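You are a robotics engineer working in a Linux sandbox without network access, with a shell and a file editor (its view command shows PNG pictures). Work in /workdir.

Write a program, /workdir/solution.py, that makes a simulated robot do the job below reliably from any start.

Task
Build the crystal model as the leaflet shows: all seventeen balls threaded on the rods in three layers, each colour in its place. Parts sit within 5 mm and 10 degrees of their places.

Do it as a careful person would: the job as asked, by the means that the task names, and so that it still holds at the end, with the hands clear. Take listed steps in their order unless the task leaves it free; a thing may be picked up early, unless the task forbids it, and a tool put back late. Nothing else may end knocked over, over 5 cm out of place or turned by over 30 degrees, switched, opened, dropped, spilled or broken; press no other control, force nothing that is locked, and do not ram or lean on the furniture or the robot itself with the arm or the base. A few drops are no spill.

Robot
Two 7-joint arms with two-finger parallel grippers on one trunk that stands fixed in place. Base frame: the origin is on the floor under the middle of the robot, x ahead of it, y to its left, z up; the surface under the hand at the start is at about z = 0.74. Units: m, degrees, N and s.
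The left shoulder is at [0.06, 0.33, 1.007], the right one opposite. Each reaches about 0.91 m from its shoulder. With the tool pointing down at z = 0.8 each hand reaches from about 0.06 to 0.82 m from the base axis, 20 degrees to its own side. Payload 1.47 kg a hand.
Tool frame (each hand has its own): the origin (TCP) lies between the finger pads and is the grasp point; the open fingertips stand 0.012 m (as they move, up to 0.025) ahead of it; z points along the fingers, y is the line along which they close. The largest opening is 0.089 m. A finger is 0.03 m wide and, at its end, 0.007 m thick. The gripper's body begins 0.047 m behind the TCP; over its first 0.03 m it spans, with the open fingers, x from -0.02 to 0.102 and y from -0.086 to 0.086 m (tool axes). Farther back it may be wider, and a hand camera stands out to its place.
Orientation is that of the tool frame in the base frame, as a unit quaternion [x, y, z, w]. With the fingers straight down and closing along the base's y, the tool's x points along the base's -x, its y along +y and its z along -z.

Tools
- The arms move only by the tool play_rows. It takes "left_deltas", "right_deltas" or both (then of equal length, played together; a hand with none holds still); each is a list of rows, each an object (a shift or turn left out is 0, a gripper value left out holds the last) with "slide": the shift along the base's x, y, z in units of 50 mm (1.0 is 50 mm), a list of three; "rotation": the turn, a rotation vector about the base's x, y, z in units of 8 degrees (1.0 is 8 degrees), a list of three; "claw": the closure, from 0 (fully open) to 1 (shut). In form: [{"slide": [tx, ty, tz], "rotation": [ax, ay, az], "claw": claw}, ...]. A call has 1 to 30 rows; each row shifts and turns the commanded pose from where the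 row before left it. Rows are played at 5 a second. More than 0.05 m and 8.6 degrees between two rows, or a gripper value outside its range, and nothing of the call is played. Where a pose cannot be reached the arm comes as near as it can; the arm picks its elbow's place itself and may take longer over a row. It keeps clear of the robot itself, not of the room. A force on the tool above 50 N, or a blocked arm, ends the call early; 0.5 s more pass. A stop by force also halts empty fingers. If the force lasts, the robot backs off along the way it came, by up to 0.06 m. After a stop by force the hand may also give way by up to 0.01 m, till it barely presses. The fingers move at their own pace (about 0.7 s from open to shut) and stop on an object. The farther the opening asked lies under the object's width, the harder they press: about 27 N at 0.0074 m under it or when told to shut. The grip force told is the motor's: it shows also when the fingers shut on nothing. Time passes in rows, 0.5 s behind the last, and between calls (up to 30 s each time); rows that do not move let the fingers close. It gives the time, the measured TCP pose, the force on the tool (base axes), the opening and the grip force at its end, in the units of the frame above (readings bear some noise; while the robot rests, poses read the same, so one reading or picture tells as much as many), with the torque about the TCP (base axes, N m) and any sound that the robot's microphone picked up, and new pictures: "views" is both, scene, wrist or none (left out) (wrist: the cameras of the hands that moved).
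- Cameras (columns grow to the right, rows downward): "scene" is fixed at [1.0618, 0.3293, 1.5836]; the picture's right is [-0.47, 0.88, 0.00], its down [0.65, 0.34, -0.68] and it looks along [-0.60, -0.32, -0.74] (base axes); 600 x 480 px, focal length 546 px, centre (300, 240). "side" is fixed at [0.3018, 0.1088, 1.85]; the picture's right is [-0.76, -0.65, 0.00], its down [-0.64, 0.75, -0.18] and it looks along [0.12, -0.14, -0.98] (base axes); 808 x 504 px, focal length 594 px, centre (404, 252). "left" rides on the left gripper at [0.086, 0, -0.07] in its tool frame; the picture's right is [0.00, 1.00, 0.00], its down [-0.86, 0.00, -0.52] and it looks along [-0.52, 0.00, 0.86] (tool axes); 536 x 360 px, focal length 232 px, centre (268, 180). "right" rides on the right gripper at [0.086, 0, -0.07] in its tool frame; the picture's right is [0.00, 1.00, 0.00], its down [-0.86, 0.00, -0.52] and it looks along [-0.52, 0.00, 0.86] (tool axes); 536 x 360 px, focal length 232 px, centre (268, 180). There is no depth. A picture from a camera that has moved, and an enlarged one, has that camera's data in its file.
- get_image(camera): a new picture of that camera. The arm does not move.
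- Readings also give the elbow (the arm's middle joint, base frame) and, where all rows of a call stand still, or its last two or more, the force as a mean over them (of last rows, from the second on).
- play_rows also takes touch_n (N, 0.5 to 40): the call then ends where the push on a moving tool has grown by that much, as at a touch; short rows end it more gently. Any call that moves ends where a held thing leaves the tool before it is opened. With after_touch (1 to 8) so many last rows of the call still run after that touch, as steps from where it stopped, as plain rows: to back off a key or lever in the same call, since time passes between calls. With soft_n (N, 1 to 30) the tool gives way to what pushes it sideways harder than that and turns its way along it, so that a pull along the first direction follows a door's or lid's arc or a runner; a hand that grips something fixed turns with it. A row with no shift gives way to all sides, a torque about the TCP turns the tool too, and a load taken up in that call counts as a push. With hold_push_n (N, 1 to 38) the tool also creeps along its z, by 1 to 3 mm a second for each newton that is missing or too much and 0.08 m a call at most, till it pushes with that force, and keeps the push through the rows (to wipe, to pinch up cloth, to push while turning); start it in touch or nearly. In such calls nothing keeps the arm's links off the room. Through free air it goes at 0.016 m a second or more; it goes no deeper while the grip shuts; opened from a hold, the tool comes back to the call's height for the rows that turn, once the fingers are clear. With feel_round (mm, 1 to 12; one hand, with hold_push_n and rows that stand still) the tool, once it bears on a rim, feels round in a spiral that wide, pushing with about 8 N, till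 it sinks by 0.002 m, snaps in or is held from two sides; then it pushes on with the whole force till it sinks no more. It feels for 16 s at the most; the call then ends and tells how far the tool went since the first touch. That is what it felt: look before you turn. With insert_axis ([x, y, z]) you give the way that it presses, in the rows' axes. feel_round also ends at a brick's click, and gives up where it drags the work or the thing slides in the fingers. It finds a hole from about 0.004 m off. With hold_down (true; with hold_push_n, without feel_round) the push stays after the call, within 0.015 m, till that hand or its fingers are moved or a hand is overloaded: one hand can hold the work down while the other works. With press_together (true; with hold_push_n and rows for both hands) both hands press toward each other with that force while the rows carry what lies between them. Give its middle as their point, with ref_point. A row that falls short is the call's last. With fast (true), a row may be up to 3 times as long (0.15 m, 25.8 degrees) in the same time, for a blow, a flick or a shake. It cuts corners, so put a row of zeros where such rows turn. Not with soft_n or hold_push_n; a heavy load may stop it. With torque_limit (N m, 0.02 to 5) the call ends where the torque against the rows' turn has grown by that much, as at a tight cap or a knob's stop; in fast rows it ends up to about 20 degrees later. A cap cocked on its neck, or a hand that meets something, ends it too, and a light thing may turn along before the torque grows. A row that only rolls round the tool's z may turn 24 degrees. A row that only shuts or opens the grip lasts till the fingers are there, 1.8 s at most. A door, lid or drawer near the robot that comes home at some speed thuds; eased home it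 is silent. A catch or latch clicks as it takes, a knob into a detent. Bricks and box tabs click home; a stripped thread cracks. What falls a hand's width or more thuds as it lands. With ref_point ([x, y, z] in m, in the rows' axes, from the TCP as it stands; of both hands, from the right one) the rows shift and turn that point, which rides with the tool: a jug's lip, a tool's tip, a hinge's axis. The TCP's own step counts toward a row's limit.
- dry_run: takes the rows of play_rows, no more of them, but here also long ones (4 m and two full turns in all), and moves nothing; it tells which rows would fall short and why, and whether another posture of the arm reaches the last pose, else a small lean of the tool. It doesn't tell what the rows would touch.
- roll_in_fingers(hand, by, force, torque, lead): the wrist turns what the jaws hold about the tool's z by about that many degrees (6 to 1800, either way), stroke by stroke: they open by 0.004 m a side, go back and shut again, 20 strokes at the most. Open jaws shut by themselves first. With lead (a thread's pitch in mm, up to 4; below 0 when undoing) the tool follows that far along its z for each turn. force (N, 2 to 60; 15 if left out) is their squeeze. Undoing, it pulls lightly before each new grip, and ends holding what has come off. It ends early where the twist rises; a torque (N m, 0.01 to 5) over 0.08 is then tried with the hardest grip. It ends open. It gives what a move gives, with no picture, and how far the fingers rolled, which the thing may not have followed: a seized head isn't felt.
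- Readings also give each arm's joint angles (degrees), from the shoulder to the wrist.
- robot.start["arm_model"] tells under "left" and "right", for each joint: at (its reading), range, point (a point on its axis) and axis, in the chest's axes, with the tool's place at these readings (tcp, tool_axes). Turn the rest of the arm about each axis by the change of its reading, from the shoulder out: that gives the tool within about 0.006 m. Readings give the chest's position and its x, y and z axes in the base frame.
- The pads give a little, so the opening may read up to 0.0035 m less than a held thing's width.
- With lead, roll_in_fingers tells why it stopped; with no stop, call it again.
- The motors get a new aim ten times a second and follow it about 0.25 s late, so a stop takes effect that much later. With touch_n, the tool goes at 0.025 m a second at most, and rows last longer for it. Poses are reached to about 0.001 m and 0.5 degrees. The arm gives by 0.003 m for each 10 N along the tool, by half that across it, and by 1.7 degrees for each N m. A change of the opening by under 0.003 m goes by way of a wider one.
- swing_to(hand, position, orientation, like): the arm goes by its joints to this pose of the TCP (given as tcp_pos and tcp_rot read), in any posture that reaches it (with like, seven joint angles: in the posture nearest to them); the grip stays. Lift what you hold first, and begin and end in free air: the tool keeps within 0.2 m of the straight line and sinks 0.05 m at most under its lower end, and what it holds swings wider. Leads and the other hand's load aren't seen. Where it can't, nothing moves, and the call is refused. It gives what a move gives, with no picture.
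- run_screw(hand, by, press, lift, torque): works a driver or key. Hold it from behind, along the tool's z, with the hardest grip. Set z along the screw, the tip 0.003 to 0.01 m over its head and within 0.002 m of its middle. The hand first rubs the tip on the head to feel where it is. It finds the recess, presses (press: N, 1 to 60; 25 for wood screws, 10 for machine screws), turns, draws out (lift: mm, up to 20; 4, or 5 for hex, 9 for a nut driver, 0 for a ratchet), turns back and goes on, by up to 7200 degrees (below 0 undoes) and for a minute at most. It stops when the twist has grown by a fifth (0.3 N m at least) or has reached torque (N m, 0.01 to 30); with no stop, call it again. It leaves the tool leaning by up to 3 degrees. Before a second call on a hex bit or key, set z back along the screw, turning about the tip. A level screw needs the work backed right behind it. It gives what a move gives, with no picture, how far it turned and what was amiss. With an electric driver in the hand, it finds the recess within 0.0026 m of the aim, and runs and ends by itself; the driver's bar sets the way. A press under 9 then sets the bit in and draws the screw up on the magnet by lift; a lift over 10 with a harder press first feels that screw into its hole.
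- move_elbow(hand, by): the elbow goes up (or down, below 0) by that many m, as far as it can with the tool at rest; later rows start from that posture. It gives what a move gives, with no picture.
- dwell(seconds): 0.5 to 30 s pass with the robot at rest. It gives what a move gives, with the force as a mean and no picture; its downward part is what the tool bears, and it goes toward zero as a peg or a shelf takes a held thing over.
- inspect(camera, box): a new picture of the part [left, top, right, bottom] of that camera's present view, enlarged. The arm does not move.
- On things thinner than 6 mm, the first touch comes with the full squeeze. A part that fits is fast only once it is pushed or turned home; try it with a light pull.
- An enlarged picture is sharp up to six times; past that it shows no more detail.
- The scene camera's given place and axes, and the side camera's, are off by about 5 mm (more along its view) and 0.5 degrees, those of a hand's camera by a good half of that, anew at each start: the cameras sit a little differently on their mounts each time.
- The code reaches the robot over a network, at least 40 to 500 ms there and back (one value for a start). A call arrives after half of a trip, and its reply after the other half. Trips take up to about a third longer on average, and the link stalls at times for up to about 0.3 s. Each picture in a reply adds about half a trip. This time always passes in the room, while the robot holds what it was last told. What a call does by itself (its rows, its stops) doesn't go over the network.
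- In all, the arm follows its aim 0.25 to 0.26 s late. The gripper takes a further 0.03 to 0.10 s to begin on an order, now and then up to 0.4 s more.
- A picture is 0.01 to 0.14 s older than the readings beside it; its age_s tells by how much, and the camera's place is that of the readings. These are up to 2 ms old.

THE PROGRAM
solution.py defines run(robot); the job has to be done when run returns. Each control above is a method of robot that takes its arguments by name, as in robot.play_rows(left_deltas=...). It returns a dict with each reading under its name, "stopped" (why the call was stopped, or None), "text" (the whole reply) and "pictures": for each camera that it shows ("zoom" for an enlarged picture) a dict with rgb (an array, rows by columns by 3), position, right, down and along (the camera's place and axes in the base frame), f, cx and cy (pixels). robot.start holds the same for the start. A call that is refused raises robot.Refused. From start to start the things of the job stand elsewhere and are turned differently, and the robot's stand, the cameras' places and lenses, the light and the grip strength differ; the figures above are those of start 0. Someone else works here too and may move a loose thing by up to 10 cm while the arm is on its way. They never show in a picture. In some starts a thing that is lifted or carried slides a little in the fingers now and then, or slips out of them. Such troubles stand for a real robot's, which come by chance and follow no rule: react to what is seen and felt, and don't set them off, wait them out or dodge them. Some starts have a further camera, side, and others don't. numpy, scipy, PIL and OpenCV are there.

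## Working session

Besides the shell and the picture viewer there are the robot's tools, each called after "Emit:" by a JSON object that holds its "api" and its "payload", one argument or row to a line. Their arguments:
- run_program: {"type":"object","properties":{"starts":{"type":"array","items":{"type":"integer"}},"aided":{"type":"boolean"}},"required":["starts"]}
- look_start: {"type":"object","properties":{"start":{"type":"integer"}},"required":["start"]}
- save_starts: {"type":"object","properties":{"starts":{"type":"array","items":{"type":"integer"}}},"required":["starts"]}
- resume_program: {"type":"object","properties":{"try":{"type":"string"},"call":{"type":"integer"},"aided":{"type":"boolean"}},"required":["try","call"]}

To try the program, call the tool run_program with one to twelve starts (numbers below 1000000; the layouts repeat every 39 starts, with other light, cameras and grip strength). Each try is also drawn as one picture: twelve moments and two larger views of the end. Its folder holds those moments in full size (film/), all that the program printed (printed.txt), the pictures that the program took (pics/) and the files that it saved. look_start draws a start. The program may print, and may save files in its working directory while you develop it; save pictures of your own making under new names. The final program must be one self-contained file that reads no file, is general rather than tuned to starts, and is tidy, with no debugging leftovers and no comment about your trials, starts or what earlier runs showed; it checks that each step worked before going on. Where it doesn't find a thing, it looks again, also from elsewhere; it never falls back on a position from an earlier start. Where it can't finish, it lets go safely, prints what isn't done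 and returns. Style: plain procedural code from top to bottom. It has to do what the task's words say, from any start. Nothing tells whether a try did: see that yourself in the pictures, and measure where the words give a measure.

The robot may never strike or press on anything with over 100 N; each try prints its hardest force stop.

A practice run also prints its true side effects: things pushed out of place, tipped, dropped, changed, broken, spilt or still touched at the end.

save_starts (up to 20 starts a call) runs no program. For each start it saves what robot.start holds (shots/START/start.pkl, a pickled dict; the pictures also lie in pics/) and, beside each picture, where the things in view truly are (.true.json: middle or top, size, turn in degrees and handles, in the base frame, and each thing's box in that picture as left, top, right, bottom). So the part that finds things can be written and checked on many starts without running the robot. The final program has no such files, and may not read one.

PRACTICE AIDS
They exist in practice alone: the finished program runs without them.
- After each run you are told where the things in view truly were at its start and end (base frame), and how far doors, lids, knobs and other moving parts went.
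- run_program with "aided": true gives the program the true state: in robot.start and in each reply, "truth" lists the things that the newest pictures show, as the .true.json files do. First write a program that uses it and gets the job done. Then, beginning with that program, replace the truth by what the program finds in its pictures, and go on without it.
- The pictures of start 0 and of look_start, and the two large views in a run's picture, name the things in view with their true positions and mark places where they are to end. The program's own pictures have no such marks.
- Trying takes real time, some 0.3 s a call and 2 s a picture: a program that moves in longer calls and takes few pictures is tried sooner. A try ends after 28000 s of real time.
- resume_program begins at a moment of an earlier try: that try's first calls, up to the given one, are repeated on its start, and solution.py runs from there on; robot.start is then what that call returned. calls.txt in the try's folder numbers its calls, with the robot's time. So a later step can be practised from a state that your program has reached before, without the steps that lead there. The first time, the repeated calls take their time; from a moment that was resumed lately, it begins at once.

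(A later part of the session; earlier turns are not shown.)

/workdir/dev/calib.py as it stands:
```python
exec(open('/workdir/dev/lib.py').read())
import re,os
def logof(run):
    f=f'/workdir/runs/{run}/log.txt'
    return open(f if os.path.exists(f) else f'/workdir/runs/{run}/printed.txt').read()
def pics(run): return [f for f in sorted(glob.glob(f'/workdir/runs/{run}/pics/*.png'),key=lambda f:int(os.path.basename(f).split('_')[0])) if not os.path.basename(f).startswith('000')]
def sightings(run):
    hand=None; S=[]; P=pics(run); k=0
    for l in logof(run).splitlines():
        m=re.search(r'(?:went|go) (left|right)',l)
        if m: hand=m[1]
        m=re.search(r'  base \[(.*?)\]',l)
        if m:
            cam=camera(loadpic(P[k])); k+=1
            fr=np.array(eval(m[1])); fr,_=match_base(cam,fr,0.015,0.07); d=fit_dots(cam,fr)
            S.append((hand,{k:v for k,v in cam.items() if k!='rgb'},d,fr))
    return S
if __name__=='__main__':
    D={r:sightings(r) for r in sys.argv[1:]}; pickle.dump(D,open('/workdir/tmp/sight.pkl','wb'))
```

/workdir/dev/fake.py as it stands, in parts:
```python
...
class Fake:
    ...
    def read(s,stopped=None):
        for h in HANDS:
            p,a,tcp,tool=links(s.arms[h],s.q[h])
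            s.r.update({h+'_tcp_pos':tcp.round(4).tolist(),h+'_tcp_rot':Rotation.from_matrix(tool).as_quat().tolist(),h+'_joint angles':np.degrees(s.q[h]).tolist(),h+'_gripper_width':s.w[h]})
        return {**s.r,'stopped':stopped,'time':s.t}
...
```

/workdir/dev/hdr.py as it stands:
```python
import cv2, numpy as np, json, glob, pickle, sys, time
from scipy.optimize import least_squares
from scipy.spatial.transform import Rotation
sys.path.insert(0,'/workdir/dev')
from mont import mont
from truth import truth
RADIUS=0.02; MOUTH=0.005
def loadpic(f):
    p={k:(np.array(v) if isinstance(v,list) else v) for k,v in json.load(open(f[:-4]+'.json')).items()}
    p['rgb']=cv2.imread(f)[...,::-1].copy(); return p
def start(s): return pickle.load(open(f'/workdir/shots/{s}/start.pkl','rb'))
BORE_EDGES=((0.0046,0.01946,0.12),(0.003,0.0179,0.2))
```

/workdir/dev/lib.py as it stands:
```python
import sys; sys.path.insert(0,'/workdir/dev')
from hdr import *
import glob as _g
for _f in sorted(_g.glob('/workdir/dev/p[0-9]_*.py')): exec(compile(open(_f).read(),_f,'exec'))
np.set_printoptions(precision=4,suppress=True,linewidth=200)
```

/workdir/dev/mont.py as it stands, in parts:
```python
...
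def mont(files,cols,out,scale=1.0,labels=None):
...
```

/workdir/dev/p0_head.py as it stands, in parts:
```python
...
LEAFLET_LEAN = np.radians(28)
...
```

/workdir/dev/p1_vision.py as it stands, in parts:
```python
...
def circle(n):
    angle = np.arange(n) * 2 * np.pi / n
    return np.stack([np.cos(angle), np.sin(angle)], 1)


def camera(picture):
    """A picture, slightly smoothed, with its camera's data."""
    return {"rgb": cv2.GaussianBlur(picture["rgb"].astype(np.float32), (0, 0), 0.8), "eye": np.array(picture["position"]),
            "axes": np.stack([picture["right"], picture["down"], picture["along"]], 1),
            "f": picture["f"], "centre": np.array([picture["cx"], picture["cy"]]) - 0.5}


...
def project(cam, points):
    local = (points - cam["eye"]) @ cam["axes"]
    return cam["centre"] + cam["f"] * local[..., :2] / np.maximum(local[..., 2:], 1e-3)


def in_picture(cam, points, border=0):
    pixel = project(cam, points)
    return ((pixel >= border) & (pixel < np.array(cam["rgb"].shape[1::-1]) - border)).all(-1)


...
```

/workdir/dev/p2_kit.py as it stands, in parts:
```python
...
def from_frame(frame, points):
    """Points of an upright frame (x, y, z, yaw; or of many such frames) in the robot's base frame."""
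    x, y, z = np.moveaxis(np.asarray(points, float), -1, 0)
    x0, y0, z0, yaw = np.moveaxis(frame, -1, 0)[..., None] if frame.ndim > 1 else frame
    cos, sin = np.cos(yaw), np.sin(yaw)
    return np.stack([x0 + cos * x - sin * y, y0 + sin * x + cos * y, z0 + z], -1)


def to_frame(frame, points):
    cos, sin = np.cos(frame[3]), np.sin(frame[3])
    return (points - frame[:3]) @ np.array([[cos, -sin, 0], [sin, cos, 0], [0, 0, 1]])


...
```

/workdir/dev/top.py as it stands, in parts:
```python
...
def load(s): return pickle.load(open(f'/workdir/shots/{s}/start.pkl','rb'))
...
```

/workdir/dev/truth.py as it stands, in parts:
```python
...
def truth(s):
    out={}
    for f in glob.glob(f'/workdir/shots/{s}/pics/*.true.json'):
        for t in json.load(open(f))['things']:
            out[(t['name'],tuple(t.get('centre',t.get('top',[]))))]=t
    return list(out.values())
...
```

Emit:
{"api": "run_program", "payload": {
  "starts": [157,159,160,163,164,165,166,167,168,169,171,172]
}}

```text
start 157: the program ran to its end; ended at 558 s after 347 calls; force stops 0; side effects: none; picture: runs/012_start157/film.png
truly, at the start (base frame, m): blue ball middle [0.404, -0.217, 0.759], turned 141.0 degrees; blue ball middle [0.608, 0.166, 0.767], turned -45.0 degrees; blue ball middle [0.598, -0.238, 0.767], turned 129.0 degrees; blue ball middle [0.463, 0.253, 0.759], turned 178.0 degrees; blue ball middle [0.751, 0.314, 0.759], turned 94.0 degrees; blue ball middle [0.473, -0.201, 0.759], turned 103.0 degrees; blue ball middle [0.705, 0.055, 0.767], turned -90.0 degrees; orange ball middle [0.468, 0.018, 0.759], turned -78.0 degrees; orange ball middle [0.725, 0.188, 0.768], turned -54.0 degrees; orange ball middle [0.742, -0.02, 0.767], turned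 -99.0 degrees; blue ball middle [0.615, -0.337, 0.767], turned -101.0 degrees; blue ball middle [0.728, -0.451, 0.759], turned 78.0 degrees; blue ball middle [0.778, -0.342, 0.759], turned -99.0 degrees; blue ball middle [0.675, 0.321, 0.759], turned -102.0 degrees; blue ball middle [0.439, -0.131, 0.759], turned -98.0 degrees; blue ball middle [0.456, 0.116, 0.759], turned -119.0 degrees
truly, at the end (base frame, m): blue ball middle [0.63, -0.121, 0.783], turned -106.0 degrees; blue ball middle [0.63, -0.08, 0.846], turned 13.0 degrees; blue ball middle [0.666, -0.06, 0.783], turned 120.0 degrees; blue ball middle [0.666, -0.1, 0.846], turned -145.0 degrees; blue ball middle [0.63, -0.121, 0.847], turned 77.0 degrees; blue ball middle [0.665, -0.1, 0.783], turned 120.0 degrees; blue ball middle [0.63, -0.08, 0.783], turned -84.0 degrees; orange ball middle [0.642, -0.101, 0.815], turned -76.0 degrees; orange ball middle [0.606, -0.08, 0.815], turned -132.0 degrees; orange ball middle [0.642, -0.059, 0.815], turned -129.0 degrees; blue ball middle [0.594, -0.059, 0.783], turned -64.0 degrees; blue ball middle [0.594, -0.059, 0.846], turned 82.0 degrees; blue ball middle [0.594, -0.1, 0.783], turned -105.0 degrees; blue ball middle [0.63, -0.039, 0.846], turned -120.0 degrees; blue ball middle [0.63, -0.039, 0.783], turned -139.0 degrees; blue ball middle [0.666, -0.059, 0.846], turned -148.0 degrees
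{'=== step': 18, 'threaded True': 17, 'threaded False': 0, 'put down': 0, 'look False': 1, 'SEARCH': 0, 'left the tool': 0, 'STOP': 3, 'FAILED': 0, 'seated False': 0, 'DROPPED': 0} t 557.9

start 159: the program ran to its end; ended at 581 s after 392 calls; force stops 0; side effects: none; picture: runs/012_start159/film.png
truly, at the start (base frame, m): blue ball middle [0.517, -0.383, 0.767], turned 148.0 degrees; blue ball middle [0.431, -0.111, 0.759], turned -160.0 degrees; blue ball middle [0.641, -0.269, 0.768], turned 25.0 degrees; blue ball middle [0.734, -0.087, 0.76], turned -21.0 degrees; blue ball middle [0.463, 0.124, 0.767], turned -112.0 degrees; blue ball middle [0.687, -0.353, 0.767], turned -55.0 degrees; blue ball middle [0.531, 0.127, 0.767], turned 112.0 degrees; orange ball middle [0.409, -0.38, 0.759], turned 81.0 degrees; orange ball middle [0.729, 0.22, 0.759], turned 107.0 degrees; orange ball middle [0.657, 0.296, 0.759], turned 163.0 degrees; blue ball middle [0.739, -0.237, 0.76], turned -91.0 degrees; blue ball middle [0.611, -0.369, 0.767], turned 52.0 degrees; blue ball middle [0.395, -0.279, 0.759], turned -116.0 degrees; blue ball middle [0.378, 0.214, 0.759], turned 122.0 degrees; blue ball middle [0.435, -0.007, 0.759], turned 83.0 degrees; blue ball middle [0.69, 0.047, 0.767], turned -151.0 degrees
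truly, at the end (base frame, m): blue ball middle [0.58, -0.039, 0.846], turned 121.0 degrees; blue ball middle [0.615, -0.06, 0.783], turned -154.0 degrees; blue ball middle [0.58, -0.039, 0.783], turned -8.0 degrees; blue ball middle [0.58, -0.08, 0.783], turned -33.0 degrees; blue ball middle [0.616, -0.059, 0.846], turned -97.0 degrees; blue ball middle [0.616, -0.1, 0.846], turned -98.0 degrees; blue ball middle [0.58, -0.08, 0.846], turned 100.0 degrees; orange ball middle [0.592, -0.059, 0.815], turned 74.0 degrees; orange ball middle [0.556, -0.08, 0.815], turned 96.0 degrees; orange ball middle [0.592, -0.1, 0.815], turned 37.0 degrees; blue ball middle [0.544, -0.059, 0.846], turned -92.0 degrees; blue ball middle [0.544, -0.059, 0.783], turned 46.0 degrees; blue ball middle [0.545, -0.101, 0.783], turned -162.0 degrees; blue ball middle [0.58, -0.121, 0.846], turned 93.0 degrees; blue ball middle [0.58, -0.121, 0.783], turned 147.0 degrees; blue ball middle [0.616, -0.1, 0.783], turned -148.0 degrees
{'=== step': 21, 'threaded True': 17, 'threaded False': 2, 'put down': 3, 'look False': 1, 'SEARCH': 0, 'left the tool': 0, 'STOP': 3, 'FAILED': 3, 'seated False': 0, 'DROPPED': 0} t 581.0

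start 160: the program ran to its end; ended at 603 s after 445 calls; force stops 0; side effects: none; picture: runs/012_start160/film.png
truly, at the start (base frame, m): blue ball middle [0.792, -0.004, 0.76], turned 104.0 degrees; blue ball middle [0.81, 0.219, 0.76], turned -150.0 degrees; blue ball middle [0.467, -0.013, 0.759], turned -55.0 degrees; blue ball middle [0.422, 0.18, 0.759], turned -79.0 degrees; blue ball middle [0.541, 0.129, 0.767], turned -165.0 degrees; blue ball middle [0.584, -0.245, 0.767], turned 113.0 degrees; blue ball middle [0.703, 0.341, 0.759], turned -33.0 degrees; orange ball middle [0.385, -0.292, 0.759], turned 47.0 degrees; orange ball middle [0.683, 0.187, 0.767], turned 88.0 degrees; orange ball middle [0.444, 0.249, 0.759], turned -83.0 degrees; blue ball middle [0.68, -0.17, 0.767], turned 77.0 degrees; blue ball middle [0.468, -0.11, 0.759], turned 160.0 degrees; blue ball middle [0.721, -0.334, 0.767], turned -61.0 degrees; blue ball middle [0.579, 0.261, 0.767], turned -51.0 degrees; blue ball middle [0.469, 0.076, 0.759], turned 22.0 degrees; blue ball middle [0.63, 0.105, 0.767], turned -90.0 degrees
truly, at the end (base frame, m): blue ball middle [0.595, -0.009, 0.846], turned -123.0 degrees; blue ball middle [0.666, -0.051, 0.846], turned -125.0 degrees; blue ball middle [0.63, 0.011, 0.783], turned -83.0 degrees; blue ball middle [0.595, -0.051, 0.783], turned -39.0 degrees; blue ball middle [0.666, -0.01, 0.846], turned -170.0 degrees; blue ball middle [0.666, -0.05, 0.783], turned 101.0 degrees; blue ball middle [0.63, -0.071, 0.846], turned -17.0 degrees; orange ball middle [0.606, -0.03, 0.815], turned 52.0 degrees; orange ball middle [0.642, -0.01, 0.815], turned 75.0 degrees; orange ball middle [0.642, -0.05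, 0.815], turned -149.0 degrees; blue ball middle [0.666, -0.01, 0.783], turned 90.0 degrees; blue ball middle [0.594, -0.009, 0.783], turned -149.0 degrees; blue ball middle [0.63, -0.03, 0.846], turned -78.0 degrees; blue ball middle [0.63, 0.011, 0.846], turned -160.0 degrees; blue ball middle [0.63, -0.071, 0.783], turned 111.0 degrees; blue ball middle [0.63, -0.03, 0.783], turned -108.0 degrees
{'=== step': 19, 'threaded True': 17, 'threaded False': 0, 'put down': 1, 'look False': 1, 'SEARCH': 1, 'left the tool': 0, 'STOP': 10, 'FAILED': 0, 'seated False': 0, 'DROPPED': 0} t 603.1

start 163: the program ran to its end; ended at 643 s after 430 calls; force stops 0; side effects: none; picture: runs/012_start163/film.png
truly, at the start (base frame, m): blue ball middle [0.373, -0.189, 0.759], turned 127.0 degrees; blue ball middle [0.379, -0.017, 0.759], turned -135.0 degrees; blue ball middle [0.689, -0.38, 0.767], turned -13.0 degrees; blue ball middle [0.543, 0.218, 0.767], turned 58.0 degrees; blue ball middle [0.382, -0.1, 0.759], turned -124.0 degrees; blue ball middle [0.494, -0.376, 0.767], turned 121.0 degrees; blue ball middle [0.538, 0.062, 0.767], turned -89.0 degrees; orange ball middle [0.424, -0.308, 0.759], turned 95.0 degrees; orange ball middle [0.45, 0.302, 0.759], turned 180.0 degrees; orange ball middle [0.588, 0.306, 0.759], turned 12.0 degrees; blue ball middle [0.481, -0.193, 0.767], turned 98.0 degrees; blue ball middle [0.697, -0.124, 0.767], turned -177.0 degrees; blue ball middle [0.73, -0.213, 0.76], turned 127.0 degrees; blue ball middle [0.729, 0.205, 0.759], turned -73.0 degrees; blue ball middle [0.479, 0.144, 0.767], turned 38.0 degrees; blue ball middle [0.716, 0.117, 0.759], turned -126.0 degrees
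truly, at the end (base frame, m): blue ball middle [0.579, -0.121, 0.783], turned -36.0 degrees; blue ball middle [0.579, -0.121, 0.846], turned 29.0 degrees; blue ball middle [0.615, -0.1, 0.846], turned -31.0 degrees; blue ball middle [0.544, -0.059, 0.783], turned -79.0 degrees; blue ball middle [0.579, -0.039, 0.783], turned 126.0 degrees; blue ball middle [0.615, -0.06, 0.783], turned -105.0 degrees; orange ball middle [0.592, -0.059, 0.815], turned 120.0 degrees; orange ball middle [0.592, -0.1, 0.815], turned 37.0 degrees; orange ball middle [0.556, -0.08, 0.815], turned 9.0 degrees; blue ball middle [0.615, -0.1, 0.783], turned 14.0 degrees; blue ball middle [0.579, -0.08, 0.783], turned 174.0 degrees; blue ball middle [0.544, -0.059, 0.846], turned -53.0 degrees; blue ball middle [0.579, -0.039, 0.846], turned -137.0 degrees; blue ball middle [0.58, -0.08, 0.846], turned 47.0 degrees; blue ball middle [0.615, -0.059, 0.846], turned -106.0 degrees; white ball middle [0.544, -0.1, 0.847], turned 62.0 degrees
{'=== step': 22, 'threaded True': 17, 'threaded False': 2, 'put down': 4, 'look False': 1, 'SEARCH': 0, 'left the tool': 0, 'STOP': 5, 'FAILED': 2, 'seated False': 0, 'DROPPED': 0} t 642.7

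start 164: the program ran to its end; ended at 1658 s after 1021 calls; force stops 0; side effects: none; picture: runs/012_start164/film.png
truly, at the start (base frame, m): blue ball middle [0.54, -0.115, 0.767], turned -113.0 degrees; blue ball middle [0.526, 0.442, 0.759], turned -86.0 degrees; blue ball middle [0.61, -0.269, 0.767], turned -155.0 degrees; blue ball middle [0.566, 0.252, 0.767], turned -147.0 degrees; blue ball middle [0.468, 0.179, 0.767], turned -163.0 degrees; blue ball middle [0.385, -0.252, 0.759], turned -164.0 degrees; blue ball middle [0.693, 0.142, 0.767], turned 21.0 degrees; orange ball middle [0.634, -0.111, 0.767], turned -61.0 degrees; orange ball middle [0.831, 0.273, 0.76], turned -10.0 degrees; orange ball middle [0.325, 0.174, 0.759], turned -96.0 degrees; blue ball middle [0.683, -0.178, 0.767], turned 67.0 degrees; blue ball middle [0.398, -0.125, 0.76], turned -47.0 degrees; blue ball middle [0.606, -0.188, 0.767], turned 104.0 degrees; blue ball middle [0.697, 0.237, 0.767], turned -170.0 degrees; blue ball middle [0.421, -0.006, 0.759], turned 1.0 degrees; blue ball middle [0.314, 0.267, 0.759], turned -82.0 degrees
truly, at the end (base frame, m): blue ball middle [0.615, 0.04, 0.783], turned -101.0 degrees; blue ball middle [0.526, 0.442, 0.759], turned -86.0 degrees; blue ball middle [0.61, -0.269, 0.767], turned -155.0 degrees; blue ball middle [0.545, 0.0, 0.783], turned 175.0 degrees; blue ball middle [0.616, -0.001, 0.783], turned -144.0 degrees; blue ball middle [0.385, -0.252, 0.759], turned -164.0 degrees; blue ball middle [0.58, 0.02, 0.783], turned 8.0 degrees; orange ball middle [0.591, 0.04, 0.815], turned -66.0 degrees; orange ball middle [0.831, 0.273, 0.76], turned -10.0 degrees; orange ball middle [0.592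, 0.0, 0.815], turned -98.0 degrees; blue ball middle [0.544, 0.04, 0.783], turned 17.0 degrees; blue ball middle [0.398, -0.125, 0.76], turned -47.0 degrees; blue ball middle [0.58, 0.061, 0.783], turned 151.0 degrees; blue ball middle [0.697, 0.237, 0.767], turned -170.0 degrees; blue ball middle [0.58, -0.021, 0.783], turned -76.0 degrees; blue ball middle [0.314, 0.267, 0.759], turned -82.0 degrees
Not done: 8 of the 17 balls are not in place (no orange ball could be threaded).
{'=== step': 26, 'threaded True': 9, 'threaded False': 1, 'put down': 1, 'look False': 0, 'SEARCH': 15, 'left the tool': 0, 'STOP': 1, 'FAILED': 1, 'seated False': 0, 'DROPPED': 0} t 1657.5

start 165: the program ran to its end; ended at 456 s after 340 calls; force stops 0; side effects: none; picture: runs/012_start165/film.png
truly, at the start (base frame, m): blue ball middle [0.447, -0.328, 0.759], turned -70.0 degrees; blue ball middle [0.812, 0.196, 0.76], turned -127.0 degrees; blue ball middle [0.708, -0.205, 0.767], turned -124.0 degrees; blue ball middle [0.393, 0.232, 0.759], turned 34.0 degrees; blue ball middle [0.742, 0.335, 0.759], turned 120.0 degrees; blue ball middle [0.47, -0.061, 0.759], turned -140.0 degrees; blue ball middle [0.613, 0.267, 0.767], turned -90.0 degrees; orange ball middle [0.391, -0.241, 0.759], turned -123.0 degrees; orange ball middle [0.595, 0.106, 0.767], turned -102.0 degrees; orange ball middle [0.674, 0.171, 0.767], turned 57.0 degrees; blue ball middle [0.73, -0.3, 0.767], turned -70.0 degrees; blue ball middle [0.436, -0.139, 0.759], turned -111.0 degrees; blue ball middle [0.792, -0.027, 0.759], turned -84.0 degrees; blue ball middle [0.775, 0.24, 0.759], turned -174.0 degrees; blue ball middle [0.437, 0.065, 0.759], turned 87.0 degrees; blue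 ball middle [0.459, 0.276, 0.759], turned -96.0 degrees
truly, at the end (base frame, m): blue ball middle [0.63, -0.03, 0.846], turned -79.0 degrees; blue ball middle [0.666, -0.05, 0.846], turned 123.0 degrees; blue ball middle [0.63, -0.03, 0.783], turned -81.0 degrees; blue ball middle [0.594, -0.051, 0.783], turned 57.0 degrees; blue ball middle [0.594, -0.009, 0.846], turned 134.0 degrees; blue ball middle [0.666, -0.051, 0.783], turned -138.0 degrees; blue ball middle [0.63, -0.071, 0.846], turned -89.0 degrees; orange ball middle [0.606, -0.03, 0.815], turned -112.0 degrees; orange ball middle [0.642, -0.009, 0.815], turned -101.0 degrees; orange ball middle [0.642, -0.051, 0.815], turned -34.0 degrees; blue ball middle [0.595, -0.009, 0.783], turned -18.0 degrees; blue ball middle [0.63, 0.011, 0.783], turned -144.0 degrees; blue ball middle [0.665, -0.01, 0.783], turned 79.0 degrees; blue ball middle [0.63, 0.011, 0.846], turned 146.0 degrees; blue ball middle [0.63, -0.071, 0.783], turned -172.0 degrees; blue ball middle [0.666, -0.01, 0.846], turned -53.0 degrees
{'=== step': 18, 'threaded True': 17, 'threaded False': 1, 'put down': 1, 'look False': 0, 'SEARCH': 0, 'left the tool': 0, 'STOP': 1, 'FAILED': 1, 'seated False': 0, 'DROPPED': 0} t 456.1

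start 166: the program ran to its end; ended at 458 s after 349 calls; force stops 0; side effects: none; picture: runs/012_start166/film.png
truly, at the start (base frame, m): blue ball middle [0.418, 0.124, 0.759], turned 111.0 degrees; blue ball middle [0.377, -0.017, 0.759], turned 76.0 degrees; blue ball middle [0.72, -0.131, 0.759], turned 80.0 degrees; blue ball middle [0.61, 0.202, 0.767], turned 16.0 degrees; blue ball middle [0.415, 0.206, 0.759], turned 121.0 degrees; blue ball middle [0.666, -0.293, 0.767], turned 28.0 degrees; blue ball middle [0.753, 0.049, 0.76], turned 89.0 degrees; orange ball middle [0.543, -0.242, 0.767], turned -79.0 degrees; orange ball middle [0.693, 0.177, 0.767], turned -171.0 degrees; orange ball middle [0.759, 0.286, 0.759], turned 60.0 degrees; blue ball middle [0.406, -0.144, 0.759], turned -19.0 degrees; blue ball middle [0.299, -0.273, 0.76], turned 88.0 degrees; blue ball middle [0.515, -0.134, 0.767], turned -26.0 degrees; blue ball middle [0.438, 0.402, 0.759], turned 105.0 degrees; blue ball middle [0.414, -0.032, 0.759], turned 91.0 degrees; blue ball middle [0.681, 0.292, 0.767], turned -91.0 degrees
truly, at the end (base frame, m): blue ball middle [0.58, -0.021, 0.783], turned 80.0 degrees; blue ball middle [0.544, 0.0, 0.783], turned 169.0 degrees; blue ball middle [0.615, 0.0, 0.783], turned 107.0 degrees; blue ball middle [0.616, 0.041, 0.783], turned 13.0 degrees; blue ball middle [0.58, 0.02, 0.846], turned 98.0 degrees; blue ball middle [0.58, 0.061, 0.846], turned 7.0 degrees; blue ball middle [0.58, 0.02, 0.783], turned 127.0 degrees; orange ball middle [0.592, 0.041, 0.815], turned -75.0 degrees; orange ball middle [0.592, 0.0, 0.815], turned -148.0 degrees; orange ball middle [0.556, 0.02, 0.815], turned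 65.0 degrees; blue ball middle [0.616, 0.0, 0.846], turned -81.0 degrees; blue ball middle [0.58, -0.021, 0.846], turned 83.0 degrees; blue ball middle [0.545, 0.041, 0.783], turned -11.0 degrees; blue ball middle [0.544, 0.041, 0.846], turned 67.0 degrees; blue ball middle [0.58, 0.061, 0.783], turned 13.0 degrees; blue ball middle [0.616, 0.041, 0.846], turned -36.0 degrees
{'=== step': 17, 'threaded True': 17, 'threaded False': 0, 'put down': 0, 'look False': 0, 'SEARCH': 0, 'left the tool': 0, 'STOP': 1, 'FAILED': 0, 'seated False': 0, 'DROPPED': 0} t 458.2

start 167: the program ran to its end; ended at 634 s after 392 calls; force stops 0; side effects: none; picture: runs/012_start167/film.png
truly, at the start (base frame, m): blue ball middle [0.357, -0.199, 0.759], turned -148.0 degrees; blue ball middle [0.511, 0.423, 0.759], turned -39.0 degrees; blue ball middle [0.622, 0.16, 0.767], turned 75.0 degrees; blue ball middle [0.494, 0.206, 0.767], turned 58.0 degrees; blue ball middle [0.437, -0.069, 0.759], turned 87.0 degrees; blue ball middle [0.552, -0.25, 0.767], turned -177.0 degrees; blue ball middle [0.752, 0.172, 0.76], turned 164.0 degrees; orange ball middle [0.728, -0.06, 0.76], turned 87.0 degrees; orange ball middle [0.584, 0.411, 0.759], turned -138.0 degrees; orange ball middle [0.689, 0.48, 0.759], turned 148.0 degrees; blue ball middle [0.542, -0.336, 0.759], turned 87.0 degrees; blue ball middle [0.424, -0.284, 0.759], turned 3.0 degrees; blue ball middle [0.649, -0.304, 0.768], turned -149.0 degrees; blue ball middle [0.688, 0.245, 0.767], turned -106.0 degrees; blue ball middle [0.723, 0.034, 0.76], turned -118.0 degrees; blue ball middle [0.476, 0.301, 0.767], turned -79.0 degrees
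truly, at the end (base frame, m): blue ball middle [0.58, 0.061, 0.846], turned 167.0 degrees; blue ball middle [0.58, 0.02, 0.846], turned -39.0 degrees; blue ball middle [0.58, 0.02, 0.783], turned 101.0 degrees; blue ball middle [0.58, 0.061, 0.783], turned -79.0 degrees; blue ball middle [0.616, 0.04, 0.783], turned 74.0 degrees; blue ball middle [0.544, 0.041, 0.783], turned -167.0 degrees; blue ball middle [0.615, -0.001, 0.783], turned -106.0 degrees; orange ball middle [0.556, 0.02, 0.815], turned 100.0 degrees; orange ball middle [0.592, 0.04, 0.815], turned -134.0 degrees; orange ball middle [0.592, -0.001, 0.815], turned 141.0 degrees; blue ball middle [0.58, -0.021, 0.846], turned -129.0 degrees; blue ball middle [0.616, 0.04, 0.846], turned 28.0 degrees; blue ball middle [0.616, 0.0, 0.846], turned -153.0 degrees; blue ball middle [0.58, -0.021, 0.783], turned -32.0 degrees; blue ball middle [0.544, 0.041, 0.846], turned -124.0 degrees; blue ball middle [0.544, -0.001, 0.783], turned -35.0 degrees
{'=== step': 20, 'threaded True': 17, 'threaded False': 1, 'put down': 3, 'look False': 0, 'SEARCH': 0, 'left the tool': 0, 'STOP': 4, 'FAILED': 1, 'seated False': 0, 'DROPPED': 0} t 633.6

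start 168: the program ran to its end; ended at 467 s after 362 calls; force stops 0; side effects: none; picture: runs/012_start168/film.png
truly, at the start (base frame, m): blue ball middle [0.631, -0.193, 0.767], turned -73.0 degrees; blue ball middle [0.55, 0.114, 0.767], turned 116.0 degrees; blue ball middle [0.336, -0.174, 0.759], turned -171.0 degrees; blue ball middle [0.726, 0.226, 0.759], turned -133.0 degrees; blue ball middle [0.417, 0.077, 0.759], turned 30.0 degrees; blue ball middle [0.685, -0.269, 0.767], turned -153.0 degrees; blue ball middle [0.387, 0.209, 0.759], turned 68.0 degrees; orange ball middle [0.509, -0.276, 0.767], turned -90.0 degrees; orange ball middle [0.329, 0.242, 0.759], turned -129.0 degrees; orange ball middle [0.511, 0.225, 0.767], turned 176.0 degrees; blue ball middle [0.331, -0.096, 0.759], turned -143.0 degrees; blue ball middle [0.751, -0.172, 0.76], turned -93.0 degrees; blue ball middle [0.395, -0.257, 0.759], turned 53.0 degrees; blue ball middle [0.51, 0.364, 0.759], turned -107.0 degrees; blue ball middle [0.628, 0.102, 0.767], turned 129.0 degrees; blue ball middle [0.693, -0.005, 0.767], turned -65.0 degrees
truly, at the end (base frame, m): blue ball middle [0.616, -0.05, 0.783], turned 98.0 degrees; blue ball middle [0.544, -0.05, 0.783], turned 165.0 degrees; blue ball middle [0.58, 0.011, 0.846], turned 176.0 degrees; blue ball middle [0.58, -0.03, 0.846], turned 32.0 degrees; blue ball middle [0.544, -0.009, 0.783], turned -110.0 degrees; blue ball middle [0.58, -0.071, 0.846], turned -4.0 degrees; orange ball middle [0.592, -0.009, 0.815], turned -99.0 degrees; orange ball middle [0.592, -0.051, 0.815], turned -155.0 degrees; orange ball middle [0.556, -0.03, 0.815], turned 98.0 degrees; blue ball middle [0.58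, -0.071, 0.783], turned -33.0 degrees; blue ball middle [0.58, 0.011, 0.783], turned -150.0 degrees; blue ball middle [0.616, -0.009, 0.846], turned 14.0 degrees; blue ball middle [0.616, -0.05, 0.847], turned -77.0 degrees; blue ball middle [0.615, -0.01, 0.783], turned 142.0 degrees; blue ball middle [0.544, -0.009, 0.846], turned -75.0 degrees; white ball middle [0.544, -0.051, 0.846], turned 95.0 degrees
{'=== step': 19, 'threaded True': 17, 'threaded False': 0, 'put down': 0, 'look False': 2, 'SEARCH': 1, 'left the tool': 0, 'STOP': 0, 'FAILED': 0, 'seated False': 0, 'DROPPED': 0} t 466.6

start 169: the program ran to its end; ended at 615 s after 369 calls; force stops 0; side effects: none; picture: runs/012_start169/film.png
truly, at the start (base frame, m): blue ball middle [0.48, -0.464, 0.759], turned 173.0 degrees; blue ball middle [0.358, 0.17, 0.759], turned -93.0 degrees; blue ball middle [0.398, -0.192, 0.759], turned -43.0 degrees; blue ball middle [0.63, 0.128, 0.767], turned -7.0 degrees; blue ball middle [0.684, 0.318, 0.759], turned -124.0 degrees; blue ball middle [0.424, -0.32, 0.759], turned 157.0 degrees; blue ball middle [0.585, 0.326, 0.759], turned -25.0 degrees; orange ball middle [0.717, -0.268, 0.76], turned 157.0 degrees; orange ball middle [0.747, -0.06, 0.76], turned -84.0 degrees; orange ball middle [0.427, 0.023, 0.759], turned 112.0 degrees; blue ball middle [0.51, -0.192, 0.767], turned -96.0 degrees; blue ball middle [0.389, -0.05, 0.759], turned 132.0 degrees; blue ball middle [0.695, -0.132, 0.767], turned -70.0 degrees; blue ball middle [0.618, 0.189, 0.767], turned -66.0 degrees; blue ball middle [0.72, 0.189, 0.759], turned -39.0 degrees; blue ball middle [0.538, 0.089, 0.767], turned -72.0 degrees
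truly, at the end (base frame, m): blue ball middle [0.544, -0.1, 0.783], turned 178.0 degrees; blue ball middle [0.58, -0.121, 0.846], turned -84.0 degrees; blue ball middle [0.58, -0.121, 0.783], turned 65.0 degrees; blue ball middle [0.58, -0.039, 0.846], turned -71.0 degrees; blue ball middle [0.544, -0.059, 0.846], turned -95.0 degrees; blue ball middle [0.544, -0.059, 0.783], turned 143.0 degrees; blue ball middle [0.58, -0.08, 0.846], turned -77.0 degrees; orange ball middle [0.556, -0.08, 0.815], turned 103.0 degrees; orange ball middle [0.592, -0.101, 0.815], turned -105.0 degrees; orange ball middle [0.592, -0.06, 0.815], turned 121.0 degrees; blue ball middle [0.616, -0.059, 0.783], turned -34.0 degrees; blue ball middle [0.58, -0.08, 0.783], turned -56.0 degrees; blue ball middle [0.616, -0.059, 0.846], turned -84.0 degrees; blue ball middle [0.616, -0.1, 0.847], turned -49.0 degrees; blue ball middle [0.615, -0.1, 0.783], turned -83.0 degrees; white ball middle [0.544, -0.101, 0.846], turned 55.0 degrees
{'=== step': 19, 'threaded True': 17, 'threaded False': 1, 'put down': 1, 'look False': 1, 'SEARCH': 0, 'left the tool': 0, 'STOP': 6, 'FAILED': 1, 'seated False': 0, 'DROPPED': 0} t 615.0

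start 171: the program ran to its end; ended at 498 s after 369 calls; force stops 0; side effects: none; picture: runs/012_start171/film.png
truly, at the start (base frame, m): blue ball middle [0.478, -0.372, 0.759], turned -176.0 degrees; blue ball middle [0.577, 0.377, 0.759], turned -170.0 degrees; blue ball middle [0.68, -0.251, 0.767], turned -1.0 degrees; blue ball middle [0.4, 0.24, 0.759], turned -47.0 degrees; blue ball middle [0.734, 0.033, 0.76], turned 106.0 degrees; blue ball middle [0.376, -0.199, 0.759], turned 25.0 degrees; blue ball middle [0.478, 0.438, 0.76], turned 38.0 degrees; orange ball middle [0.463, -0.285, 0.767], turned -81.0 degrees; orange ball middle [0.386, 0.35, 0.759], turned 109.0 degrees; orange ball middle [0.597, 0.249, 0.767], turned 50.0 degrees; blue ball middle [0.425, -0.011, 0.759], turned 174.0 degrees; blue ball middle [0.61, -0.27, 0.767], turned 11.0 degrees; blue ball middle [0.437, -0.113, 0.759], turned 51.0 degrees; blue ball middle [0.396, 0.132, 0.759], turned -142.0 degrees; blue ball middle [0.591, 0.174, 0.767], turned -111.0 degrees; blue ball middle [0.82, 0.286, 0.759], turned -126.0 degrees
truly, at the end (base frame, m): blue ball middle [0.616, 0.04, 0.846], turned 148.0 degrees; blue ball middle [0.616, 0.0, 0.846], turned 99.0 degrees; blue ball middle [0.544, 0.041, 0.783], turned 58.0 degrees; blue ball middle [0.544, -0.001, 0.783], turned -6.0 degrees; blue ball middle [0.544, 0.041, 0.846], turned 39.0 degrees; blue ball middle [0.58, 0.061, 0.783], turned 23.0 degrees; blue ball middle [0.58, -0.021, 0.846], turned -57.0 degrees; orange ball middle [0.556, 0.02, 0.815], turned -123.0 degrees; orange ball middle [0.592, 0.0, 0.815], turned 125.0 degrees; orange ball middle [0.592, 0.041, 0.815],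 turned 50.0 degrees; blue ball middle [0.58, 0.02, 0.783], turned 164.0 degrees; blue ball middle [0.58, 0.02, 0.846], turned 7.0 degrees; blue ball middle [0.58, -0.021, 0.783], turned 105.0 degrees; blue ball middle [0.616, -0.001, 0.783], turned -127.0 degrees; blue ball middle [0.616, 0.04, 0.783], turned -103.0 degrees; blue ball middle [0.58, 0.061, 0.846], turned -134.0 degrees
{'=== step': 20, 'threaded True': 17, 'threaded False': 1, 'put down': 3, 'look False': 0, 'SEARCH': 0, 'left the tool': 0, 'STOP': 3, 'FAILED': 1, 'seated False': 0, 'DROPPED': 0} t 498.1

start 172: the program ran to its end; ended at 308 s after 206 calls; force stops 0; side effects: none; picture: runs/012_start172/film.png
truly, at the start (base frame, m): blue ball middle [0.593, -0.328, 0.767], turned 66.0 degrees; blue ball middle [0.544, 0.339, 0.76], turned 14.0 degrees; blue ball middle [0.776, -0.298, 0.759], turned -166.0 degrees; blue ball middle [0.587, 0.218, 0.767], turned -114.0 degrees; blue ball middle [0.447, 0.244, 0.759], turned -146.0 degrees; blue ball middle [0.748, -0.07, 0.767], turned 159.0 degrees; blue ball middle [0.732, 0.096, 0.767], turned 100.0 degrees; orange ball middle [0.451, -0.197, 0.759], turned -90.0 degrees; orange ball middle [0.732, 0.478, 0.76], turned 141.0 degrees; orange ball middle [0.742, 0.212, 0.767], turned 106.0 degrees; blue ball middle [0.525, -0.338, 0.767], turned 19.0 degrees; blue ball middle [0.481, 0.004, 0.759], turned 73.0 degrees; blue ball middle [0.772, -0.223, 0.76], turned 159.0 degrees; blue ball middle [0.776, 0.272, 0.759], turned 4.0 degrees; blue ball middle [0.469, 0.162, 0.759], turned 48.0 degrees; blue ball middle [0.63, 0.105, 0.767], turned -90.0 degrees
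truly, at the end (base frame, m): blue ball middle [0.594, -0.01, 0.783], turned 78.0 degrees; blue ball middle [0.544, 0.339, 0.76], turned 14.0 degrees; blue ball middle [0.776, -0.298, 0.759], turned -166.0 degrees; blue ball middle [0.594, -0.05, 0.783], turned 129.0 degrees; blue ball middle [0.447, 0.244, 0.759], turned -146.0 degrees; blue ball middle [0.666, -0.009, 0.783], turned 146.0 degrees; blue ball middle [0.665, -0.05, 0.783], turned 77.0 degrees; orange ball middle [0.451, -0.197, 0.759], turned -90.0 degrees; orange ball middle [0.732, 0.478, 0.76], turned 141.0 degrees; orange ball middle [0.642, -0.009, 0.815], turned 109.0 degrees; blue ball middle [0.525, -0.338, 0.767], turned 19.0 degrees; blue ball middle [0.63, 0.011, 0.783], turned 69.0 degrees; blue ball middle [0.63, -0.07, 0.783], turned -128.0 degrees; blue ball middle [0.776, 0.272, 0.759], turned 4.0 degrees; blue ball middle [0.469, 0.162, 0.759], turned 48.0 degrees; blue ball middle [0.63, -0.03, 0.783], turned -112.0 degrees
Not done: 9 of the 17 balls are not in place (one arm could not make room for the other).
{'=== step': 11, 'threaded True': 8, 'threaded False': 1, 'put down': 1, 'look False': 0, 'SEARCH': 0, 'left the tool': 0, 'STOP': 2, 'FAILED': 8, 'seated False': 0, 'DROPPED': 0} t 307.5
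```

```bash
cd /workdir; grep -E "leaflet" runs/012_start164/log.txt; grep -A8 "=== step 9" runs/012_start164/log.txt | head -14 | cut -c1-200; python3 -c "
import numpy as np; np.set_printoptions(precision=3,suppress=True); print(np.load('tmp/world.npy')[8])"; echo; grep -v "swing None" runs/012_start172/log.txt | tail -22 | cut -c1-200; grep "swing None" runs/012_start172/log.txt | tail -3; ls runs/012_start164/pics | grep -E "side|scene" | head -5
```

```text
   0.0 p0   leaflet [0.762, 0.052, 0.74, -0.06] 1.25
  56.8 p13   leaflet [0.76, 0.054, 0.739, -0.012] 0.67
 312.3 p65 === step 9 orange [-0.024, 0.0] known 10
 312.3 p65 choose None None inf
 312.3 p65 choose None None inf
 312.3 p65 === step 9 orange [-0.024, 0.0] known 9
 312.3 p65 SEARCH orange
 312.3 p66   noted 7 known {'blue': 7, 'orange': 1, 'white': 2}
 312.3 p67   noted 7 known {'blue': 7, 'orange': 1, 'white': 2}
 312.3 p67   plan left ([0.39, 0.3993, 0.94, -0.0, -0.0, 132.0], (0.17)) best 0.17
 317.9 p67   went left  at [0.3912, 0.3994, 0.9385] q [-43.0, -27.0, 29.0, 144.0, 14.0, 61.0, -72.0]
 317.9 p67   plan right ([0.431, -0.4308, 0.9684, -0.0, -0.0, 112.0], (0.54)) best 0.54
 319.6 p67   went right  at [0.4289, -0.4319, 0.9672] q [28.0, -22.0, -40.0, 134.0, -15.0, 64.0, 66.0]
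 319.6 p68   plan right ([0.6856, -0.4348, 0.9684, -0.0, -0.0, 95.0], (0.14)) best 0.14
--
 400.4 p90 === step 9 orange [-0.024, 0.0] known 9
[ 0.58   0.02   0.763  0.     0.753  0.056  0.74  -0.024  0.706 -0.274
  0.76 ]

 256.3 p56     fingers 0.028 at [0.7416, 0.212, 0.7805] F [0.1, -0.3, 0.4]
 258.7 p57   in hand ('orange', [-2.7, 0.3, 13.1], [0.21, -0.01, -0.98]) was [-2.3, 0.0, 12.5] w 0.0397
 258.7 p57   plan left ([0.6416, -0.0091, 0.9171, -10.0, -7.0, 120.0], (0.18)) best 0.18
 262.5 p57   went left  at [0.6429, -0.0073, 0.9184] q [34.0, 35.0, -8.0, 80.0, 13.0, 55.0, -39.0]
 262.5 p58   in hand ('orange', [-2.7, 0.3, 13.1], [0.21, -0.01, -0.98]) was [-2.7, 0.3, 13.1] w 0.0397
 268.4 p58     fingers 0.05 at [0.6415, -0.0099, 0.898] F [0.6, 0.7, -0.6]
 270.6 p58 threaded True [-0.2, -0.0, 0.1]
 270.6 p59 seated True
 270.6 p59 === step 8 orange [0.012, -0.02] known 9
 270.6 p59 choose ('orange', [0.7278, 0.4653, 0.7598], [0.0, 0.0, 1.0], (0.91)) left 0.62
 270.6 p59   plan left ([0.7276, 0.4655, 0.8225, -9.0, -8.0, 131.0], (0.62)) best 0.62
 275.7 p59   went left  at [0.7272, 0.467, 0.8183] q [-5.0, 48.0, -15.0, 73.0, 27.0, 57.0, -78.0]
 275.7 p61   look True ('orange', [0.7313, 0.4773, 0.7598], [-0.48, -0.46, 0.75], (0.91))
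 275.7 p61   plan left FAILED best 1.07
 275.7 p61 === step 8 orange [0.012, -0.02] known 9
 275.7 p61 choose ('orange', [0.453, -0.196, 0.7598], [0.0, 0.0, 1.0], (0.79)) right 1.06
 275.7 p61   plan left FAILED best 0.14
 275.7 p61   plan left FAILED best 0.14
 275.7 p61   plan left FAILED best 0.15
 275.7 p61   plan left FAILED best 0.14
 275.7 p61   plan left FAILED best 0.14
 275.7 p61   plan left FAILED best 0.15
 275.7 p61     swing None [0.35, 0.3497, 0.9, 0.0, 0.0, 63.0] [-5.0, 48.0, -15.0, 73.0, 27.0, 57.0, -78.0]
 275.7 p61     swing None [0.35, 0.3497, 0.9, 0.0, 0.0, 303.0] [-5.0, 48.0, -15.0, 73.0, 27.0, 57.0, -78.0]
 275.7 p61     swing None [0.35, 0.3497, 0.9, 0.0, 0.0, 303.0] [-5.0, 48.0, -15.0, 73.0, 27.0, 57.0, -78.0]
000_scene.json
000_scene.png
000_side.json
000_side.png
041_scene.json
```

View /workdir/runs/012_start164/film.png

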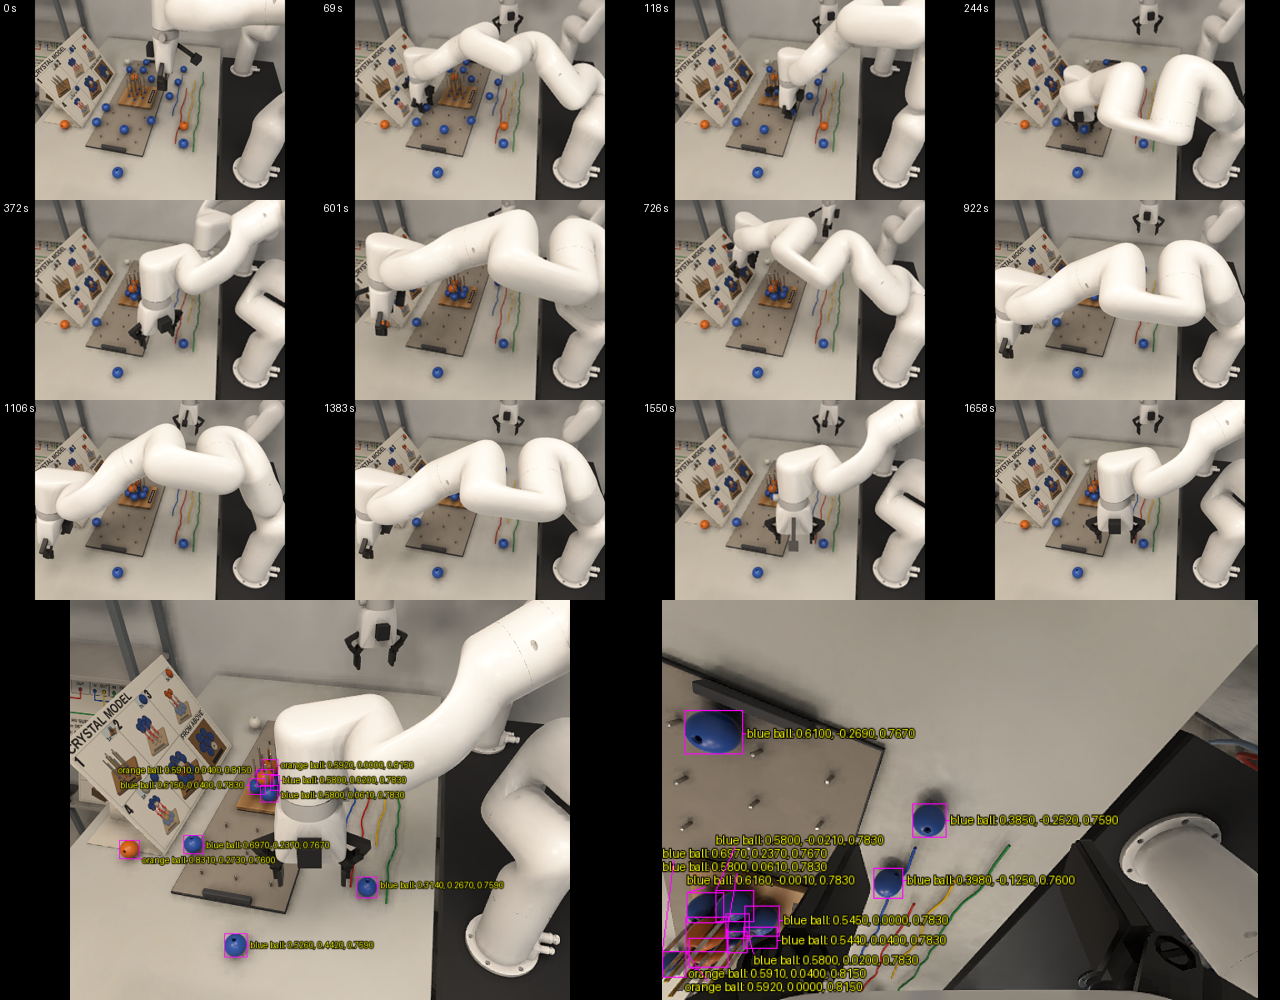

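```bash
cd /workdir; python3 - <<'EOF'
exec(open('/workdir/dev/lib.py').read())
W=np.load('tmp/world.npy')
print([ (t['name'][:1],t['centre'][:2]) for t in truth(8) if t['name'][0]=='o'])
for s in range(39):
    P=np.array([t['centre'] for t in truth(s)]+[W[s,8:11]]); L=to_frame(W[s,4:8],P)
    k=(L[:,0]>-0.012)&(np.abs(L[:,1])<0.29)
    if k.any(): print(s,L[k,:2].round(3).tolist())
EOF
grep -n "" runs/012_start164/log.txt | sed -n '/step 9/,$p' | grep -B1 -A1 "went left" | sed -n 1,24p | cut -c1-150
```

```text
[('o', [0.634, -0.111]), ('o', [0.831, 0.273]), ('o', [0.325, 0.174])]
2 [[0.038, 0.286]]
4 [[-0.011, 0.227]]
6 [[-0.011, -0.205]]
8 [[0.073, 0.219]]
9 [[-0.005, 0.242]]
17 [[0.033, 0.259]]
20 [[0.112, 0.282]]
21 [[0.277, -0.287]]
24 [[-0.011, 0.035]]
26 [[-0.002, 0.281]]
27 [[-0.006, 0.265]]
28 [[0.016, 0.258]]
31 [[0.024, 0.283]]
33 [[0.031, 0.272]]
34 [[-0.011, -0.005]]
37 [[0.012, 0.265]]
218: 312.3 p67   plan left ([0.39, 0.3993, 0.94, -0.0, -0.0, 132.0], (0.17)) best 0.17
219: 317.9 p67   went left  at [0.3912, 0.3994, 0.9385] q [-43.0, -27.0, 29.0, 144.0, 14.0, 61.0, -72.0]
220: 317.9 p67   plan right ([0.431, -0.4308, 0.9684, -0.0, -0.0, 112.0], (0.54)) best 0.54
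--
234: 340.0 p73   plan left ([0.4482, 0.3811, 0.9683, -0.0, -0.0, 134.0], (0.54)) best 0.54
235: 341.5 p73   went left  at [0.4478, 0.3839, 0.9702] q [-46.0, -18.0, 34.0, 132.0, 12.0, 64.0, -64.0]
236: 341.5 p74   plan left ([0.6969, 0.3681, 0.9683, -0.0, -0.0, 108.0], (0.16)) best 0.16
237: 344.3 p74   went left  at [0.6964, 0.3642, 0.9669] q [-26.0, 39.0, 36.0, 68.0, -23.0, 79.0, -63.0]
238: 344.3 p75   plan left ([0.39, 0.3993, 0.94, -0.0, -0.0, 132.0], (0.15)) best 0.15
239: 347.5 p75   went left  at [0.3875, 0.4003, 0.9431] q [-47.0, -30.0, 32.0, 145.0, 17.0, 62.0, -75.0]
240: 347.5 p75     swing 1 [0.2994, -0.4269, 0.8961, 0.0, 0.0, 158.0] [38.0, -33.0, -38.0, 145.0, -22.0, 64.0, 19.0]
--
262: 381.6 p84   plan left ([0.2988, 0.2325, 0.896, -0.0, -0.0, 158.0], (0.6)) best 0.6
263: 383.7 p84   went left  at [0.3006, 0.2331, 0.8936] q [-28.0, -56.0, 48.0, 160.0, 41.0, 71.0, -35.0]
264: 383.7 p85     swing 2 [0.55, 0.2364, 0.896, 0.0, 0.0, 169.0] [-28.0, -56.0, 48.0, 160.0, 41.0, 71.0, -35.0]
265: 383.7 p85   plan left ([0.55, 0.2364, 0.896, -0.0, -0.0, 169.0], (0.09)) best 0.09
266: 388.6 p85   went left  at [0.551, 0.2358, 0.8975] q [-44.0, 18.0, 59.0, 116.0, -19.0, 56.0, 14.0]
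267: 388.6 p86   plan left ([0.7193, 0.2429, 0.896, -2.0, -15.0, 172.0], (0.16)) best 0.16
268: 391.2 p86   went left  at [0.7201, 0.2441, 0.8941] q [-26.0, 40.0, 44.0, 89.0, -36.0, 50.0, 21.0]
269: 391.2 p87   plan left ([0.2976, 0.4708, 0.896, 0.0, -0.0, 211.0], (0.21)) best 0.21
270: 395.1 p87   went left  at [0.2936, 0.4709, 0.8969] q [-62.0, -41.0, 31.0, 160.0, 23.0, 59.0, -20.0]
271: 395.1 p88   plan left ([0.5497, 0.4657, 0.896, 0.0, -0.0, 195.0], (0.1)) best 0.1
272: 397.9 p88   went left  at [0.5526, 0.4674, 0.8949] q [-61.0, 19.0, 50.0, 113.0, -17.0, 56.0, 12.0]
273: 397.9 p89   plan left ([0.7196, 0.4563, 0.896, 3.0, -15.0, 191.0], (0.16)) best 0.16
```

```bash
cd /workdir; python3 - <<'EOF'
exec(open('/workdir/dev/calib.py').read().split("if __name__")[0])
b=np.array([0.831,0.273,0.76]); c=[]
fr=np.array([0.76,0.054,0.739,-0.012])
for f in pics('012_start164')[:120]:
    if 'zoom' in f: continue
    cam=camera(loadpic(f))
    if in_picture(cam,b,30): c.append((np.linalg.norm(cam['eye']-b),f,cam))
c.sort(key=lambda x:x[0]); ims=[]; seen=[]
for d,f,cam in c:
    if any(np.linalg.norm(cam['eye']-e)<0.03 for e in seen): continue
    seen.append(cam['eye']); im=cv2.imread(f); s=min(3,0.17*cam['f']/d/180)
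    x,y=project(cam,b); h=int(0.17*cam['f']/d); im=cv2.copyMakeBorder(im,400,400,400,400,0)
    P=from_frame(fr,[[0,0.2125,0],[0.31*np.sin(LEAFLET_LEAN),0.2125,0.31*np.cos(LEAFLET_LEAN)]])
    im=cv2.resize(im[int(y)+400-h:int(y)+400+h,int(x)+400-h:int(x)+400+h],(440,440),interpolation=cv2.INTER_CUBIC)
    for q in (project(cam,np.linspace(*P,30))-[int(x)-h,int(y)-h])*220/h: cv2.circle(im,tuple(q.astype(int).tolist()),1,(0,255,0),-1)
    ims.append(im); print(f,cam['eye'])
mont(ims[:4]+ims[-2:],3,'tmp/a.png',1)
EOF
```

```text
/workdir/runs/012_start164/pics/304_left.png [0.7843 0.2346 0.9837]
/workdir/runs/012_start164/pics/311_left.png [0.7868 0.4642 0.9863]
/workdir/runs/012_start164/pics/332_left.png [0.7354 0.4386 1.0603]
/workdir/runs/012_start164/pics/267_right.png [0.6559 0.1577 1.069 ]
/workdir/runs/012_start164/pics/039_left.png [0.7323 0.0485 1.2273]
/workdir/runs/012_start164/pics/041_scene.png [0.2828 0.8233 1.4875]
/workdir/runs/012_start164/pics/042_side.png [0.2581 0.1465 1.8506]
```

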